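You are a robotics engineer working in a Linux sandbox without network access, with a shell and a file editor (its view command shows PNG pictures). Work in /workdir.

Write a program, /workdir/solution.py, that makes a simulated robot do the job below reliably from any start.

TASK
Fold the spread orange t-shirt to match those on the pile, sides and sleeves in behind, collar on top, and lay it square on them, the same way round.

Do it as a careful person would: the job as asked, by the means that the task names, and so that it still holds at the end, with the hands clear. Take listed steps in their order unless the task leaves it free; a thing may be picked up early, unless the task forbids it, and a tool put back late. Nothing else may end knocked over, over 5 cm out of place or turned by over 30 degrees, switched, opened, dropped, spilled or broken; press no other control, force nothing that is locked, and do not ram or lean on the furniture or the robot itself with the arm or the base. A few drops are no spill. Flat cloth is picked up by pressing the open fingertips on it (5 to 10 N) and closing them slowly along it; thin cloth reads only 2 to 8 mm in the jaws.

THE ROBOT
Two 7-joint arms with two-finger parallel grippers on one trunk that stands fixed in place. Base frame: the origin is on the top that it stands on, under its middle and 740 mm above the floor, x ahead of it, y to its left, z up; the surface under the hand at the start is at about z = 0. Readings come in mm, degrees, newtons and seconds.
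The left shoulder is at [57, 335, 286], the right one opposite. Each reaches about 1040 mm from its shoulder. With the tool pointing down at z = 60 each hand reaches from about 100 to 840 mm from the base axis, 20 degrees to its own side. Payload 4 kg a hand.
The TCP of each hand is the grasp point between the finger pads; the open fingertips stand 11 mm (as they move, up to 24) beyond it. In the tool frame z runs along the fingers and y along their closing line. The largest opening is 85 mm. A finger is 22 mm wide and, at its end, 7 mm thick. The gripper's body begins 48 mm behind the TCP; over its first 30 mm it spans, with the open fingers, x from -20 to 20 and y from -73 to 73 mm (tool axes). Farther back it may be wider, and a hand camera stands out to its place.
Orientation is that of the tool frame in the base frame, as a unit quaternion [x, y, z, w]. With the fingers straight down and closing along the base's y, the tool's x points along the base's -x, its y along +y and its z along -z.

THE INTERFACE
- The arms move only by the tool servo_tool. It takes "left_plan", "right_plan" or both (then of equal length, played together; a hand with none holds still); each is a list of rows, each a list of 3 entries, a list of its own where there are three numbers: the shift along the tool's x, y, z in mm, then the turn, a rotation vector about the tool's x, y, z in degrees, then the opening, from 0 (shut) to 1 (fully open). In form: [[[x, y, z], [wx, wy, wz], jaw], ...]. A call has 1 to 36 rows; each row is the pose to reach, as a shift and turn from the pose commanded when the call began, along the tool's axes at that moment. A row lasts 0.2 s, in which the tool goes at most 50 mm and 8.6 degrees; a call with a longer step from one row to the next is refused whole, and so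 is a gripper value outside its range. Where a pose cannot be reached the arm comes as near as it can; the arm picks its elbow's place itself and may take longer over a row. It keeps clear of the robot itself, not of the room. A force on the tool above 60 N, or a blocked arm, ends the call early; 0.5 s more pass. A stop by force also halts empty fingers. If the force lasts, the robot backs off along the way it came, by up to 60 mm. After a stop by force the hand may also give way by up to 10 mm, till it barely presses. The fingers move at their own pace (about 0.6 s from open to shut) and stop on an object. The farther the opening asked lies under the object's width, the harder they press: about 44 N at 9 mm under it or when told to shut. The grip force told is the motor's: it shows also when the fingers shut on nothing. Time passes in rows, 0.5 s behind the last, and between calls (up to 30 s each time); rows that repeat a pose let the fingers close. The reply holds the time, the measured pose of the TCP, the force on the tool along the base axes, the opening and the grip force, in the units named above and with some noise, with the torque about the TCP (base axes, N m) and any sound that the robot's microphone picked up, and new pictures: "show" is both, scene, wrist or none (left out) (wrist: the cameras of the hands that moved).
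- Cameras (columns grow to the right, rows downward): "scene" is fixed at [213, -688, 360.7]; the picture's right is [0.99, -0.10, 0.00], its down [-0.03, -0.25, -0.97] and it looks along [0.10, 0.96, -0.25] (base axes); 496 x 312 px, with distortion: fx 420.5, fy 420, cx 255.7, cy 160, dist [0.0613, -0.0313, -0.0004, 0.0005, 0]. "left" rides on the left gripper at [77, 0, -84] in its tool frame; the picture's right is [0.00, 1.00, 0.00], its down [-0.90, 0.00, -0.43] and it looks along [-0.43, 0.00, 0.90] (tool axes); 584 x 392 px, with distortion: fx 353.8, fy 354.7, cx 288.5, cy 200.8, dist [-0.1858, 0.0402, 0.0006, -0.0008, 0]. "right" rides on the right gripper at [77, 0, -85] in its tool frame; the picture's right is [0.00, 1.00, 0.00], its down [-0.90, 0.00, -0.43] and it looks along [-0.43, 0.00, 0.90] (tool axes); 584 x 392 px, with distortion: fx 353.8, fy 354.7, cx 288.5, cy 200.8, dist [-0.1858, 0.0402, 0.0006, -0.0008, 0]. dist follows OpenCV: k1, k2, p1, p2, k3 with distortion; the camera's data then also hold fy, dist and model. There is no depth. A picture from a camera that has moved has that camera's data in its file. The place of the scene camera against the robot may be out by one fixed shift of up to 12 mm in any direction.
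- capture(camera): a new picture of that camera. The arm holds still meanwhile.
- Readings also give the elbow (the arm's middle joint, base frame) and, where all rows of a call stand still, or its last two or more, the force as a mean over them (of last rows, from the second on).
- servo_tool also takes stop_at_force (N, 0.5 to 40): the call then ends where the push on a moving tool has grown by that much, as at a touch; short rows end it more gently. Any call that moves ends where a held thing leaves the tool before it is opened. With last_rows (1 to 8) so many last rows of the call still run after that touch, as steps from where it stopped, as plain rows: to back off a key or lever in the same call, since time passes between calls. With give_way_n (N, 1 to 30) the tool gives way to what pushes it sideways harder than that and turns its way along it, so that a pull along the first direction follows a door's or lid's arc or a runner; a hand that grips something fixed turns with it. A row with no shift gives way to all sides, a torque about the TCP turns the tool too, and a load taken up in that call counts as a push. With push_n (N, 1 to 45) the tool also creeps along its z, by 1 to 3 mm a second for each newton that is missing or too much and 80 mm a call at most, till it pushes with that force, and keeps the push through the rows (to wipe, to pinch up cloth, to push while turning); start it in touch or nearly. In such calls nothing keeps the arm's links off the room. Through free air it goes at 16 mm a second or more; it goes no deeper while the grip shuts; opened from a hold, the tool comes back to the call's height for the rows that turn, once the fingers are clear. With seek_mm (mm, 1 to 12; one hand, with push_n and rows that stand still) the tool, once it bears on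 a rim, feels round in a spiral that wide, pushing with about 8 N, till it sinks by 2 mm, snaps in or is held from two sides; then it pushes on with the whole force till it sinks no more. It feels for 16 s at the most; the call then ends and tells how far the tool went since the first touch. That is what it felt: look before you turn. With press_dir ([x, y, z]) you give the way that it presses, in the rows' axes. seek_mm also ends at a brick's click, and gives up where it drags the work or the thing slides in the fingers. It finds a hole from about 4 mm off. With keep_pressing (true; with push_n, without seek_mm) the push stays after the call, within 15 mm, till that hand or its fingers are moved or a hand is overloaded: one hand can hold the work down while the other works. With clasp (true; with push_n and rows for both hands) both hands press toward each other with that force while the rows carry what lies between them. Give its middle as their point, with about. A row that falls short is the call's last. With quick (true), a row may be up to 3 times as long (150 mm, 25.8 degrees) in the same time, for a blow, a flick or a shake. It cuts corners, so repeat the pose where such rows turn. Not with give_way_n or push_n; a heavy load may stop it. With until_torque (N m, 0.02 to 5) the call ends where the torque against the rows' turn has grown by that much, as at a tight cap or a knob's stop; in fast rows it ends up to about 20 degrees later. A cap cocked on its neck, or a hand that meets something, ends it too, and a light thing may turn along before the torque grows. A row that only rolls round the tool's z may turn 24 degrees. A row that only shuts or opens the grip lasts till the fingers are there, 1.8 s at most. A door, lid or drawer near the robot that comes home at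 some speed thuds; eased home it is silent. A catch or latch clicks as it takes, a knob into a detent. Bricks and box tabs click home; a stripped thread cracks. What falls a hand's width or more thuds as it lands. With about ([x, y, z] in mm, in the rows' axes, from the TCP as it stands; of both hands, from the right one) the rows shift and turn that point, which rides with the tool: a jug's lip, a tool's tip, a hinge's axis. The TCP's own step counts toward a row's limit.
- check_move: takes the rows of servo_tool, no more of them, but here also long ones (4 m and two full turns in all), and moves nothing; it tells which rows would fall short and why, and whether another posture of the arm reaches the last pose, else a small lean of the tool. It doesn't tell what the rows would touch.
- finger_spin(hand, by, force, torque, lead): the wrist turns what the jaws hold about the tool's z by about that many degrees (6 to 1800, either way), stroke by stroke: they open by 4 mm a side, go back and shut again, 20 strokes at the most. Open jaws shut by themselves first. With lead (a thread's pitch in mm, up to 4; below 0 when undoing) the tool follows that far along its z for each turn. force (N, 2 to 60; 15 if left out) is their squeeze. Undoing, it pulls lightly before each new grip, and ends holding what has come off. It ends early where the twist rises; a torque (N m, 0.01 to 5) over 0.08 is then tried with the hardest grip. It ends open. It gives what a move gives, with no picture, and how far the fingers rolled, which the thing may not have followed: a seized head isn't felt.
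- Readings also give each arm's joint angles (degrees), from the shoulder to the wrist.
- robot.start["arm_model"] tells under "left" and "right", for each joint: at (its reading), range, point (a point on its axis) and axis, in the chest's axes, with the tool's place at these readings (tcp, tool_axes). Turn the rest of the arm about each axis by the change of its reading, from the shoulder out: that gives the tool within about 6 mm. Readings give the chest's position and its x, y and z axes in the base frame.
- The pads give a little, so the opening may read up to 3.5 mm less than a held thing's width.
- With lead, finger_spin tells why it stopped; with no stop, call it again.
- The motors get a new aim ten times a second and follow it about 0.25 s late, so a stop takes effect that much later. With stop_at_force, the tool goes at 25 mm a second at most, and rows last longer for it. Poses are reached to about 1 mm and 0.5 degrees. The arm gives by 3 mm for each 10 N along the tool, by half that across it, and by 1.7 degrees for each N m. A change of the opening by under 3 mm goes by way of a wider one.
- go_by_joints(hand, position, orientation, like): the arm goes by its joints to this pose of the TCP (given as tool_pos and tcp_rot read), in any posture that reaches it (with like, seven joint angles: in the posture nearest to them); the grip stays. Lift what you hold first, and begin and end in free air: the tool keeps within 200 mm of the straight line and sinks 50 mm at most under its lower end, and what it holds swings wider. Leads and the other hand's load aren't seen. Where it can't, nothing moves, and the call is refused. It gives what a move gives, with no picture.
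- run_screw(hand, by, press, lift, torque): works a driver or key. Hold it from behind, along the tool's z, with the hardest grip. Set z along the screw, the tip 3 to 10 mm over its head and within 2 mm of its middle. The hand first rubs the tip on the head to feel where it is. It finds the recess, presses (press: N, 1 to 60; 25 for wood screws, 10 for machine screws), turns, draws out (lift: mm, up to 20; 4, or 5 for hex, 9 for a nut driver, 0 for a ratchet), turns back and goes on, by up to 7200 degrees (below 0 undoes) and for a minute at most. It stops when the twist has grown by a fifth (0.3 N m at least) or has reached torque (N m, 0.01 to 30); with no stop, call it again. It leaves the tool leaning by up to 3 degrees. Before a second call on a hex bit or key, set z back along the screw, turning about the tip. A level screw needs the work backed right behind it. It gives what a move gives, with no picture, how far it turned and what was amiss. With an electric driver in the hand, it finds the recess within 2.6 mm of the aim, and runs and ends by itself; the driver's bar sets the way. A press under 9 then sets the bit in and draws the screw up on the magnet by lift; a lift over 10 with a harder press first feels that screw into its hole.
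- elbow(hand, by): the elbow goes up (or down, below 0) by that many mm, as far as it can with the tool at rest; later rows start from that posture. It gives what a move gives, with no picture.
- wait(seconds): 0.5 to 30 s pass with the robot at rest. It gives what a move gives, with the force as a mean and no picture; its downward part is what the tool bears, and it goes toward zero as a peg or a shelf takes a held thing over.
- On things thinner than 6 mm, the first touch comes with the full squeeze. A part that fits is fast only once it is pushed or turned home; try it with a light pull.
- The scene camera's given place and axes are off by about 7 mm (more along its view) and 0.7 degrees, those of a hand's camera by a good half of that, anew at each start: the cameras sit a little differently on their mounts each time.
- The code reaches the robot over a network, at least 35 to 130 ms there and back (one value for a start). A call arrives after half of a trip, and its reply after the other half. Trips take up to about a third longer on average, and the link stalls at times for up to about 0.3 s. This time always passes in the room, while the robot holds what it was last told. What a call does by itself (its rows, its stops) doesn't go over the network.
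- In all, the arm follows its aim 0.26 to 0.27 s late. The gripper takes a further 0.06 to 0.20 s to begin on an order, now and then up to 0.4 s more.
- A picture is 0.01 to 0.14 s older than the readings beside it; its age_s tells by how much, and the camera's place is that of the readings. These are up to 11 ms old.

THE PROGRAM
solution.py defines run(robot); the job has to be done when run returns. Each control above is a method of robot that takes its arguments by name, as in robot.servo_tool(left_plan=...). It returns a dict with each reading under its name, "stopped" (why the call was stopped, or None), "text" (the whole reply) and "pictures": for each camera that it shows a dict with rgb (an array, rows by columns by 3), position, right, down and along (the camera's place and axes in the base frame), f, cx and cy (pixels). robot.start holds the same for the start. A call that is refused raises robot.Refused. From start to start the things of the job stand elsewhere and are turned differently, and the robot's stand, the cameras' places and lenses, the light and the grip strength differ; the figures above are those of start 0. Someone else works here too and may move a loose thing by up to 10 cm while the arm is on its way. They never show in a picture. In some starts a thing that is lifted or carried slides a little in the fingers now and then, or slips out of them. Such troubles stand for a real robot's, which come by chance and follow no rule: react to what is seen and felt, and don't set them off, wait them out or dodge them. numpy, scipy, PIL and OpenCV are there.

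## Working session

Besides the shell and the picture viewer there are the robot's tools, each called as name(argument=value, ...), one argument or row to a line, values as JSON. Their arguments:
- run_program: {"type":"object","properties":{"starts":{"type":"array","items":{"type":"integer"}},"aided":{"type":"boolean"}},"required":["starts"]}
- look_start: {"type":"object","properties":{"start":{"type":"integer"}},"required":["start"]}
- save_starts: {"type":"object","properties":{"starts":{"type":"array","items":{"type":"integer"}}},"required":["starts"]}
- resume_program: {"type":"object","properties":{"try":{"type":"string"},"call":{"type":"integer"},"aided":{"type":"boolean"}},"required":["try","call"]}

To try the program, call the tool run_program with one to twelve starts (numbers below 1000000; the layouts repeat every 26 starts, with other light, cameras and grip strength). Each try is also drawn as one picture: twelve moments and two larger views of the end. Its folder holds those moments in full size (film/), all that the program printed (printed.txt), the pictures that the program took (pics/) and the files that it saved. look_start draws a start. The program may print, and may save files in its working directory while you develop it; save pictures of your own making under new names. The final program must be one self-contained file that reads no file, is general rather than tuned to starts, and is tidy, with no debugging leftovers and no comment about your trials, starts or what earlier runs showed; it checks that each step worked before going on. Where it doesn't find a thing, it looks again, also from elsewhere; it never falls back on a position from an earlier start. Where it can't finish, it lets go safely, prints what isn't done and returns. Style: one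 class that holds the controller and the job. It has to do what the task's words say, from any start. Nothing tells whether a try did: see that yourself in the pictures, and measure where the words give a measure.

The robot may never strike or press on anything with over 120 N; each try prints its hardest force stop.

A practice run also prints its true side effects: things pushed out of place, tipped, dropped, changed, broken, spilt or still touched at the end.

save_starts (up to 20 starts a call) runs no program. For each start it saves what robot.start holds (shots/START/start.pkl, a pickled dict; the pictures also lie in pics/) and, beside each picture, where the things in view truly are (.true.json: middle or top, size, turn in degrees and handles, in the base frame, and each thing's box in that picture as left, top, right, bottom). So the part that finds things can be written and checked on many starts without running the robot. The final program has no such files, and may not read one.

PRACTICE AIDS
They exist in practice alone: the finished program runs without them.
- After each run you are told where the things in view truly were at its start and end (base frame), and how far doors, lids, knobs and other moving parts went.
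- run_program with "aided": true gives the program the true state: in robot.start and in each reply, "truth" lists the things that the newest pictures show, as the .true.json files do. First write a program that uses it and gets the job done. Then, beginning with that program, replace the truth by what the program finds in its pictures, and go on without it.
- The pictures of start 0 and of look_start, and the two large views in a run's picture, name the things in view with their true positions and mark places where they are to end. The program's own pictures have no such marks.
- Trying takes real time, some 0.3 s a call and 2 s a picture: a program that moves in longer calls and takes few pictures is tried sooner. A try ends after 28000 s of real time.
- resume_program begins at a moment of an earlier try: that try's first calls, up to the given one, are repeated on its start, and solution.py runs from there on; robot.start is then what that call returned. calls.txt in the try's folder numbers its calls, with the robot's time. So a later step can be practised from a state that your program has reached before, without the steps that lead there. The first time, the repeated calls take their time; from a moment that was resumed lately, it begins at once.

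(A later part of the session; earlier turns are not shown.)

run_program(
  starts=[1,27,53,79,105,131,157,183,209,235,261,287],
  aided=true,
)

```text
start 1: the program ran to its end; ended at 100 s after 38 calls; force stops 0; side effects: none; picture: runs/009_start1/film.png
truly, at the start (base frame, mm): orange t-shirt middle [328.0, -4.0, 2.0]; folded orange t-shirt middle [301.0, 366.0, 31.0], turned 59.0 degrees; marker pack middle [470.0, -425.0, 10.0], turned -180.0 degrees; folded orange t-shirt middle [308.0, 368.0, 10.0], turned 56.0 degrees; mini eraser middle [320.0, -425.0, 10.0], turned 176.0 degrees; brown mailer right inner wall middle [445.0, -521.0, 2.0], turned to 0.0 degrees (shut 90.0, open 0.0); brown mailer right wall top middle [445.0, -555.0, 2.0], turned to 0.0 degrees (shut 90.0, open 0.0)
truly, at the end (base frame, mm): orange t-shirt middle [346.0, -6.0, 11.0]; folded orange t-shirt middle [301.0, 366.0, 31.0], turned 59.0 degrees; marker pack middle [470.0, -425.0, 10.0], turned -180.0 degrees; folded orange t-shirt middle [308.0, 368.0, 10.0], turned 56.0 degrees
truly, parts that move: brown mailer right inner wall turns from 90 (shut) to 0 (open) degrees: 0 at the start, 0 to 0 on the way, 0 at the end; brown mailer right wall top turns from 90 (shut) to 0 (open) degrees: 0 at the start, 0 to 0 on the way, 0 at the end; brown mailer right lid wing turns from 90 (shut) to 0 (open) degrees: 0 at the start, 0 to 0 on the way, 0 at the end; brown mailer right back ear turns from 90 (shut) to 0 (open) degrees: 0 at the start, 0 to 0 on the way, 0 at the end; brown mailer right outer wall turns from 90 (shut) to 0 (open) degrees: 0 at the start, 0 to 0 on the way, 0 at the end; brown mailer right front ear turns from 90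 (shut) to 0 (open) degrees: -0 at the start, -0 to -0 on the way, -0 at the end

start 27: the program ran to its end; ended at 106 s after 42 calls; force stops 0; side effects: none; picture: runs/009_start27/film.png
truly, at the start (base frame, mm): orange t-shirt middle [328.0, -4.0, 2.0]; marker pack middle [470.0, -425.0, 10.0], turned -180.0 degrees; folded orange t-shirt middle [301.0, 366.0, 31.0], turned 59.0 degrees; folded orange t-shirt middle [308.0, 368.0, 10.0], turned 56.0 degrees; mini eraser middle [320.0, -425.0, 10.0], turned 176.0 degrees; brown mailer right inner wall middle [445.0, -521.0, 2.0], turned to 0.0 degrees (shut 90.0, open 0.0); brown mailer right wall top middle [445.0, -555.0, 2.0], turned to 0.0 degrees (shut 90.0, open 0.0); magnet pack middle [215.0, -425.0, 9.0], turned -177.0 degrees; brown mailer right outer wall middle [445.0, -590.0, 2.0], turned to 0.0 degrees (shut 90.0, open 0.0)
truly, at the end (base frame, mm): orange t-shirt middle [347.0, -8.0, 13.0]; folded orange t-shirt middle [301.0, 366.0, 31.0], turned 59.0 degrees; marker pack middle [470.0, -425.0, 10.0], turned -180.0 degrees; folded orange t-shirt middle [308.0, 368.0, 10.0], turned 56.0 degrees
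truly, parts that move: brown mailer right inner wall turns from 90 (shut) to 0 (open) degrees: 0 at the start, 0 to 0 on the way, 0 at the end; brown mailer right wall top turns from 90 (shut) to 0 (open) degrees: 0 at the start, 0 to 0 on the way, 0 at the end; brown mailer right outer wall turns from 90 (shut) to 0 (open) degrees: 0 at the start, 0 to 0 on the way, 0 at the end; brown mailer right lid wing turns from 90 (shut) to 0 (open) degrees: 0 at the start, 0 to 0 on the way, 0 at the end; brown mailer right back ear turns from 90 (shut) to 0 (open) degrees: 0 at the start, 0 to 0 on the way, 0 at the end; brown mailer right front ear turns from 90 (shut) to 0 (open) degrees: -0 at the start, -0 to -0 on the way, -0 at the end

start 53: the program ran to its end; ended at 96 s after 38 calls; force stops 0; side effects: none; picture: runs/009_start53/film.png
truly, at the start (base frame, mm): orange t-shirt middle [328.0, -4.0, 2.0]; marker pack middle [470.0, -425.0, 10.0], turned -180.0 degrees; mini eraser middle [320.0, -425.0, 10.0], turned 176.0 degrees; folded orange t-shirt middle [301.0, 366.0, 31.0], turned 59.0 degrees; brown mailer right inner wall middle [445.0, -521.0, 2.0], turned to 0.0 degrees (shut 90.0, open 0.0); folded orange t-shirt middle [308.0, 368.0, 10.0], turned 56.0 degrees; brown mailer right wall top middle [445.0, -555.0, 2.0], turned to 0.0 degrees (shut 90.0, open 0.0); magnet pack middle [215.0, -425.0, 9.0], turned -177.0 degrees; brown mailer right outer wall middle [445.0, -590.0, 2.0], turned to 0.0 degrees (shut 90.0, open 0.0)
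truly, at the end (base frame, mm): orange t-shirt middle [414.0, 33.0, 23.0]; folded orange t-shirt middle [301.0, 366.0, 31.0], turned 59.0 degrees; marker pack middle [470.0, -425.0, 10.0], turned -180.0 degrees; folded orange t-shirt middle [308.0, 368.0, 10.0], turned 56.0 degrees
truly, parts that move: brown mailer right inner wall turns from 90 (shut) to 0 (open) degrees: 0 at the start, 0 to 0 on the way, 0 at the end; brown mailer right wall top turns from 90 (shut) to 0 (open) degrees: 0 at the start, 0 to 0 on the way, 0 at the end; brown mailer right outer wall turns from 90 (shut) to 0 (open) degrees: 0 at the start, 0 to 0 on the way, 0 at the end; brown mailer right lid wing turns from 90 (shut) to 0 (open) degrees: 0 at the start, 0 to 0 on the way, 0 at the end; brown mailer right back ear turns from 90 (shut) to 0 (open) degrees: 0 at the start, 0 to 0 on the way, 0 at the end; brown mailer right front ear turns from 90 (shut) to 0 (open) degrees: -0 at the start, -0 to -0 on the way, -0 at the end

start 79: the program ran to its end; ended at 77 s after 32 calls; force stops 0; side effects: none; picture: runs/009_start79/film.png
truly, at the start (base frame, mm): orange t-shirt middle [328.0, -4.0, 2.0]; marker pack middle [470.0, -425.0, 10.0], turned -180.0 degrees; mini eraser middle [320.0, -425.0, 10.0], turned 176.0 degrees; folded orange t-shirt middle [301.0, 366.0, 31.0], turned 59.0 degrees; folded orange t-shirt middle [308.0, 368.0, 10.0], turned 56.0 degrees; brown mailer right inner wall middle [445.0, -521.0, 2.0], turned to 0.0 degrees (shut 90.0, open 0.0); brown mailer right wall top middle [445.0, -555.0, 2.0], turned to 0.0 degrees (shut 90.0, open 0.0); brown mailer right outer wall middle [445.0, -590.0, 2.0], turned to 0.0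 degrees (shut 90.0, open 0.0); brown mailer right front ear middle [537.0, -598.0, 2.0], turned to -0.0 degrees (shut 90.0, open 0.0); brown mailer right back ear middle [353.0, -598.0, 2.0], turned to 0.0 degrees (shut 90.0, open 0.0)
truly, at the end (base frame, mm): orange t-shirt middle [471.0, -9.0, 14.0]; folded orange t-shirt middle [301.0, 366.0, 31.0], turned 59.0 degrees; folded orange t-shirt middle [308.0, 368.0, 10.0], turned 56.0 degrees; marker pack middle [470.0, -425.0, 10.0], turned -180.0 degrees
truly, parts that move: brown mailer right inner wall turns from 90 (shut) to 0 (open) degrees: 0 at the start, 0 to 0 on the way, 0 at the end; brown mailer right wall top turns from 90 (shut) to 0 (open) degrees: 0 at the start, 0 to 0 on the way, 0 at the end; brown mailer right outer wall turns from 90 (shut) to 0 (open) degrees: 0 at the start, 0 to 0 on the way, 0 at the end; brown mailer right front ear turns from 90 (shut) to 0 (open) degrees: -0 at the start, -0 to -0 on the way, -0 at the end; brown mailer right back ear turns from 90 (shut) to 0 (open) degrees: 0 at the start, 0 to 0 on the way, 0 at the end; brown mailer right lid wing turns from 90 (shut) to 0 (open) degrees: 0 at the start, 0 to 0 on the way, 0 at the end

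start 105: the program ran to its end; ended at 130 s after 48 calls; force stops 0; side effects: none; picture: runs/009_start105/film.png
truly, at the start (base frame, mm): orange t-shirt middle [328.0, -4.0, 2.0]; marker pack middle [470.0, -425.0, 10.0], turned -180.0 degrees; mini eraser middle [320.0, -425.0, 10.0], turned 176.0 degrees; folded orange t-shirt middle [301.0, 366.0, 31.0], turned 59.0 degrees; folded orange t-shirt middle [308.0, 368.0, 10.0], turned 56.0 degrees; brown mailer right inner wall middle [445.0, -521.0, 2.0], turned to 0.0 degrees (shut 90.0, open 0.0); brown mailer right wall top middle [445.0, -555.0, 2.0], turned to 0.0 degrees (shut 90.0, open 0.0); magnet pack middle [215.0, -425.0, 9.0], turned -177.0 degrees; brown mailer right outer wall middle [445.0, -590.0, 2.0], turned to 0.0 degrees (shut 90.0, open 0.0); brown mailer right front ear middle [537.0, -597.0, 2.0], turned to -0.0 degrees (shut 90.0, open 0.0); brown mailer right back ear middle [354.0, -597.0, 2.0], turned to 0.0 degrees (shut 90.0, open 0.0)
truly, at the end (base frame, mm): orange t-shirt middle [334.0, 32.0, 14.0]; folded orange t-shirt middle [301.0, 366.0, 31.0], turned 59.0 degrees; marker pack middle [470.0, -425.0, 10.0], turned -180.0 degrees; folded orange t-shirt middle [308.0, 368.0, 10.0], turned 56.0 degrees
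truly, parts that move: brown mailer right inner wall turns from 90 (shut) to 0 (open) degrees: 0 at the start, 0 to 0 on the way, 0 at the end; brown mailer right wall top turns from 90 (shut) to 0 (open) degrees: 0 at the start, 0 to 0 on the way, 0 at the end; brown mailer right outer wall turns from 90 (shut) to 0 (open) degrees: 0 at the start, 0 to 0 on the way, 0 at the end; brown mailer right front ear turns from 90 (shut) to 0 (open) degrees: -0 at the start, -0 to -0 on the way, -0 at the end; brown mailer right back ear turns from 90 (shut) to 0 (open) degrees: 0 at the start, 0 to 0 on the way, 0 at the end; brown mailer right lid wing turns from 90 (shut) to 0 (open) degrees: 0 at the start, 0 to 0 on the way, 0 at the end

start 131: the program ran to its end; ended at 111 s after 45 calls; force stops 0; side effects: none; picture: runs/009_start131/film.png
truly, at the start (base frame, mm): orange t-shirt middle [328.0, -4.0, 2.0]; marker pack middle [470.0, -425.0, 10.0], turned -180.0 degrees; mini eraser middle [320.0, -425.0, 10.0], turned 176.0 degrees; brown mailer right inner wall middle [445.0, -521.0, 2.0], turned to 0.0 degrees (shut 90.0, open 0.0); brown mailer right wall top middle [445.0, -555.0, 2.0], turned to 0.0 degrees (shut 90.0, open 0.0); magnet pack middle [215.0, -425.0, 9.0], turned -177.0 degrees; folded orange t-shirt middle [301.0, 366.0, 31.0], turned 59.0 degrees; folded orange t-shirt middle [308.0, 368.0, 10.0], turned 56.0 degrees; brown mailer right outer wall middle [445.0, -590.0, 2.0], turned to 0.0 degrees (shut 90.0, open 0.0); brown mailer right front ear middle [537.0, -598.0, 2.0], turned to -0.0 degrees (shut 90.0, open 0.0)
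truly, at the end (base frame, mm): orange t-shirt middle [329.0, -9.0, 24.0]; folded orange t-shirt middle [301.0, 366.0, 31.0], turned 59.0 degrees; marker pack middle [470.0, -425.0, 10.0], turned -180.0 degrees; folded orange t-shirt middle [308.0, 368.0, 10.0], turned 56.0 degrees
truly, parts that move: brown mailer right inner wall turns from 90 (shut) to 0 (open) degrees: 0 at the start, 0 to 0 on the way, 0 at the end; brown mailer right wall top turns from 90 (shut) to 0 (open) degrees: 0 at the start, 0 to 0 on the way, 0 at the end; brown mailer right outer wall turns from 90 (shut) to 0 (open) degrees: 0 at the start, 0 to 0 on the way, 0 at the end; brown mailer right front ear turns from 90 (shut) to 0 (open) degrees: -0 at the start, -0 to -0 on the way, -0 at the end; brown mailer right lid wing turns from 90 (shut) to 0 (open) degrees: 0 at the start, 0 to 0 on the way, 0 at the end; brown mailer right back ear turns from 90 (shut) to 0 (open) degrees: 0 at the start, 0 to 0 on the way, 0 at the end

start 157: the program ran to its end; ended at 108 s after 45 calls; force stops 0; side effects: none; picture: runs/009_start157/film.png
truly, at the start (base frame, mm): orange t-shirt middle [328.0, -4.0, 2.0]; marker pack middle [470.0, -425.0, 10.0], turned -180.0 degrees; mini eraser middle [320.0, -425.0, 10.0], turned 176.0 degrees; folded orange t-shirt middle [301.0, 366.0, 31.0], turned 59.0 degrees; folded orange t-shirt middle [308.0, 368.0, 10.0], turned 56.0 degrees; magnet pack middle [215.0, -425.0, 9.0], turned -177.0 degrees; brown mailer right inner wall middle [445.0, -521.0, 2.0], turned to 0.0 degrees (shut 90.0, open 0.0); brown mailer right wall top middle [445.0, -555.0, 2.0], turned to 0.0 degrees (shut 90.0, open 0.0)
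truly, at the end (base frame, mm): orange t-shirt middle [322.0, 31.0, 20.0]; folded orange t-shirt middle [301.0, 366.0, 31.0], turned 59.0 degrees; marker pack middle [470.0, -425.0, 10.0], turned -180.0 degrees; folded orange t-shirt middle [308.0, 368.0, 10.0], turned 56.0 degrees
truly, parts that move: brown mailer right inner wall turns from 90 (shut) to 0 (open) degrees: 0 at the start, 0 to 0 on the way, 0 at the end; brown mailer right wall top turns from 90 (shut) to 0 (open) degrees: 0 at the start, 0 to 0 on the way, 0 at the end; brown mailer right lid wing turns from 90 (shut) to 0 (open) degrees: 0 at the start, 0 to 0 on the way, 0 at the end; brown mailer right back ear turns from 90 (shut) to 0 (open) degrees: 0 at the start, 0 to 0 on the way, 0 at the end; brown mailer right outer wall turns from 90 (shut) to 0 (open) degrees: 0 at the start, 0 to 0 on the way, 0 at the end; brown mailer right front ear turns from 90 (shut) to 0 (open) degrees: -0 at the start, -0 to -0 on the way, -0 at the end

start 183: the program ran to its end; ended at 113 s after 48 calls; force stops 0; side effects: none; picture: runs/009_start183/film.png
truly, at the start (base frame, mm): orange t-shirt middle [328.0, -4.0, 2.0]; marker pack middle [470.0, -425.0, 10.0], turned -180.0 degrees; folded orange t-shirt middle [301.0, 366.0, 31.0], turned 59.0 degrees; folded orange t-shirt middle [308.0, 368.0, 10.0], turned 56.0 degrees; mini eraser middle [320.0, -425.0, 10.0], turned 176.0 degrees; brown mailer right inner wall middle [445.0, -521.0, 2.0], turned to 0.0 degrees (shut 90.0, open 0.0); brown mailer right wall top middle [445.0, -555.0, 2.0], turned to 0.0 degrees (shut 90.0, open 0.0); magnet pack middle [215.0, -425.0, 9.0], turned -177.0 degrees
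truly, at the end (base frame, mm): orange t-shirt middle [510.0, -11.0, 22.0]; folded orange t-shirt middle [301.0, 366.0, 31.0], turned 59.0 degrees; marker pack middle [470.0, -425.0, 10.0], turned -180.0 degrees; folded orange t-shirt middle [308.0, 368.0, 10.0], turned 56.0 degrees
truly, parts that move: brown mailer right inner wall turns from 90 (shut) to 0 (open) degrees: 0 at the start, 0 to 0 on the way, 0 at the end; brown mailer right wall top turns from 90 (shut) to 0 (open) degrees: 0 at the start, 0 to 0 on the way, 0 at the end; brown mailer right lid wing turns from 90 (shut) to 0 (open) degrees: 0 at the start, 0 to 0 on the way, 0 at the end; brown mailer right back ear turns from 90 (shut) to 0 (open) degrees: 0 at the start, 0 to 0 on the way, 0 at the end; brown mailer right outer wall turns from 90 (shut) to 0 (open) degrees: 0 at the start, 0 to 0 on the way, 0 at the end; brown mailer right front ear turns from 90 (shut) to 0 (open) degrees: -0 at the start, -0 to -0 on the way, -0 at the end

start 209: the program ran to its end; ended at 116 s after 51 calls; force stops 1, the hardest at 64 N; side effects: none; picture: runs/009_start209/film.png
truly, at the start (base frame, mm): orange t-shirt middle [328.0, -4.0, 2.0]; marker pack middle [470.0, -425.0, 10.0], turned -180.0 degrees; mini eraser middle [320.0, -425.0, 10.0], turned 176.0 degrees; folded orange t-shirt middle [301.0, 366.0, 31.0], turned 59.0 degrees; brown mailer right inner wall middle [445.0, -521.0, 2.0], turned to 0.0 degrees (shut 90.0, open 0.0); folded orange t-shirt middle [308.0, 368.0, 10.0], turned 56.0 degrees; brown mailer right wall top middle [445.0, -555.0, 2.0], turned to 0.0 degrees (shut 90.0, open 0.0); magnet pack middle [215.0, -425.0, 9.0], turned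 -177.0 degrees; brown mailer right outer wall middle [445.0, -590.0, 2.0], turned to 0.0 degrees (shut 90.0, open 0.0); brown mailer right front ear middle [537.0, -598.0, 2.0], turned to -0.0 degrees (shut 90.0, open 0.0)
truly, at the end (base frame, mm): orange t-shirt middle [491.0, -5.0, 31.0]; folded orange t-shirt middle [301.0, 366.0, 31.0], turned 59.0 degrees; marker pack middle [470.0, -425.0, 10.0], turned -180.0 degrees; folded orange t-shirt middle [308.0, 368.0, 10.0], turned 56.0 degrees
truly, parts that move: brown mailer right inner wall turns from 90 (shut) to 0 (open) degrees: 0 at the start, 0 to 0 on the way, 0 at the end; brown mailer right wall top turns from 90 (shut) to 0 (open) degrees: 0 at the start, 0 to 0 on the way, 0 at the end; brown mailer right outer wall turns from 90 (shut) to 0 (open) degrees: 0 at the start, 0 to 0 on the way, 0 at the end; brown mailer right front ear turns from 90 (shut) to 0 (open) degrees: -0 at the start, -0 to -0 on the way, -0 at the end; brown mailer right lid wing turns from 90 (shut) to 0 (open) degrees: 0 at the start, 0 to 0 on the way, 0 at the end; brown mailer right back ear turns from 90 (shut) to 0 (open) degrees: 0 at the start, 0 to 0 on the way, 0 at the end

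start 235: the program ran to its end; ended at 92 s after 38 calls; force stops 0; side effects: none; picture: runs/009_start235/film.png
truly, at the start (base frame, mm): orange t-shirt middle [328.0, -4.0, 2.0]; marker pack middle [470.0, -425.0, 10.0], turned -180.0 degrees; mini eraser middle [320.0, -425.0, 10.0], turned 176.0 degrees; folded orange t-shirt middle [301.0, 366.0, 31.0], turned 59.0 degrees; folded orange t-shirt middle [308.0, 368.0, 10.0], turned 56.0 degrees; brown mailer right inner wall middle [445.0, -521.0, 2.0], turned to 0.0 degrees (shut 90.0, open 0.0); brown mailer right wall top middle [445.0, -555.0, 2.0], turned to 0.0 degrees (shut 90.0, open 0.0); magnet pack middle [215.0, -425.0, 9.0], turned -177.0 degrees
truly, at the end (base frame, mm): orange t-shirt middle [350.0, -6.0, 14.0]; folded orange t-shirt middle [301.0, 366.0, 31.0], turned 59.0 degrees; marker pack middle [470.0, -425.0, 10.0], turned -180.0 degrees; folded orange t-shirt middle [308.0, 368.0, 10.0], turned 56.0 degrees
truly, parts that move: brown mailer right inner wall turns from 90 (shut) to 0 (open) degrees: 0 at the start, 0 to 0 on the way, 0 at the end; brown mailer right wall top turns from 90 (shut) to 0 (open) degrees: 0 at the start, 0 to 0 on the way, 0 at the end; brown mailer right lid wing turns from 90 (shut) to 0 (open) degrees: 0 at the start, 0 to 0 on the way, 0 at the end; brown mailer right back ear turns from 90 (shut) to 0 (open) degrees: 0 at the start, 0 to 0 on the way, 0 at the end; brown mailer right outer wall turns from 90 (shut) to 0 (open) degrees: 0 at the start, 0 to 0 on the way, 0 at the end; brown mailer right front ear turns from 90 (shut) to 0 (open) degrees: -0 at the start, -0 to -0 on the way, -0 at the end

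start 261: the program ran to its end; ended at 76 s after 28 calls; force stops 0; side effects: none; picture: runs/009_start261/film.png
truly, at the start (base frame, mm): orange t-shirt middle [328.0, -4.0, 2.0]; marker pack middle [470.0, -425.0, 10.0], turned -180.0 degrees; folded orange t-shirt middle [301.0, 366.0, 31.0], turned 59.0 degrees; mini eraser middle [320.0, -425.0, 10.0], turned 176.0 degrees; folded orange t-shirt middle [308.0, 368.0, 10.0], turned 56.0 degrees; brown mailer right inner wall middle [445.0, -521.0, 2.0], turned to 0.0 degrees (shut 90.0, open 0.0); brown mailer right wall top middle [445.0, -555.0, 2.0], turned to 0.0 degrees (shut 90.0, open 0.0); magnet pack middle [215.0, -425.0, 9.0], turned -177.0 degrees; brown mailer right outer wall middle [445.0, -590.0, 2.0], turned to 0.0 degrees (shut 90.0, open 0.0); brown mailer right front ear middle [537.0, -597.0, 2.0], turned to -0.0 degrees (shut 90.0, open 0.0)
truly, at the end (base frame, mm): orange t-shirt middle [310.0, 2.0, 6.0]; folded orange t-shirt middle [301.0, 366.0, 31.0], turned 59.0 degrees; marker pack middle [470.0, -425.0, 10.0], turned -180.0 degrees; folded orange t-shirt middle [308.0, 368.0, 10.0], turned 56.0 degrees
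truly, parts that move: brown mailer right inner wall turns from 90 (shut) to 0 (open) degrees: 0 at the start, 0 to 0 on the way, 0 at the end; brown mailer right wall top turns from 90 (shut) to 0 (open) degrees: 0 at the start, 0 to 0 on the way, 0 at the end; brown mailer right outer wall turns from 90 (shut) to 0 (open) degrees: 0 at the start, 0 to 0 on the way, 0 at the end; brown mailer right front ear turns from 90 (shut) to 0 (open) degrees: -0 at the start, -0 to -0 on the way, -0 at the end; brown mailer right lid wing turns from 90 (shut) to 0 (open) degrees: 0 at the start, 0 to 0 on the way, 0 at the end; brown mailer right back ear turns from 90 (shut) to 0 (open) degrees: 0 at the start, 0 to 0 on the way, 0 at the end

start 287: the program ran to its end; ended at 113 s after 48 calls; force stops 0; side effects: none; picture: runs/009_start287/film.png
truly, at the start (base frame, mm): orange t-shirt middle [328.0, -4.0, 2.0]; marker pack middle [470.0, -425.0, 10.0], turned -180.0 degrees; mini eraser middle [320.0, -425.0, 10.0], turned 176.0 degrees; brown mailer right inner wall middle [445.0, -521.0, 2.0], turned to 0.0 degrees (shut 90.0, open 0.0); folded orange t-shirt middle [301.0, 366.0, 31.0], turned 59.0 degrees; folded orange t-shirt middle [308.0, 368.0, 10.0], turned 56.0 degrees; brown mailer right wall top middle [445.0, -555.0, 2.0], turned to 0.0 degrees (shut 90.0, open 0.0); magnet pack middle [215.0, -425.0, 9.0], turned -177.0 degrees; brown mailer right outer wall middle [445.0, -590.0, 2.0], turned to 0.0 degrees (shut 90.0, open 0.0); brown mailer right front ear middle [537.0, -597.0, 2.0], turned to -0.0 degrees (shut 90.0, open 0.0); brown mailer right back ear middle [354.0, -597.0, 2.0], turned to 0.0 degrees (shut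 90.0, open 0.0)
truly, at the end (base frame, mm): orange t-shirt middle [342.0, 8.0, 17.0]; folded orange t-shirt middle [301.0, 366.0, 31.0], turned 59.0 degrees; marker pack middle [470.0, -425.0, 10.0], turned -180.0 degrees; folded orange t-shirt middle [308.0, 368.0, 10.0], turned 56.0 degrees
truly, parts that move: brown mailer right inner wall turns from 90 (shut) to 0 (open) degrees: 0 at the start, 0 to 0 on the way, 0 at the end; brown mailer right wall top turns from 90 (shut) to 0 (open) degrees: 0 at the start, 0 to 0 on the way, 0 at the end; brown mailer right outer wall turns from 90 (shut) to 0 (open) degrees: 0 at the start, 0 to 0 on the way, 0 at the end; brown mailer right front ear turns from 90 (shut) to 0 (open) degrees: -0 at the start, -0 to -0 on the way, -0 at the end; brown mailer right back ear turns from 90 (shut) to 0 (open) degrees: 0 at the start, 0 to 0 on the way, 0 at the end; brown mailer right lid wing turns from 90 (shut) to 0 (open) degrees: 0 at the start, 0 to 0 on the way, 0 at the end
```

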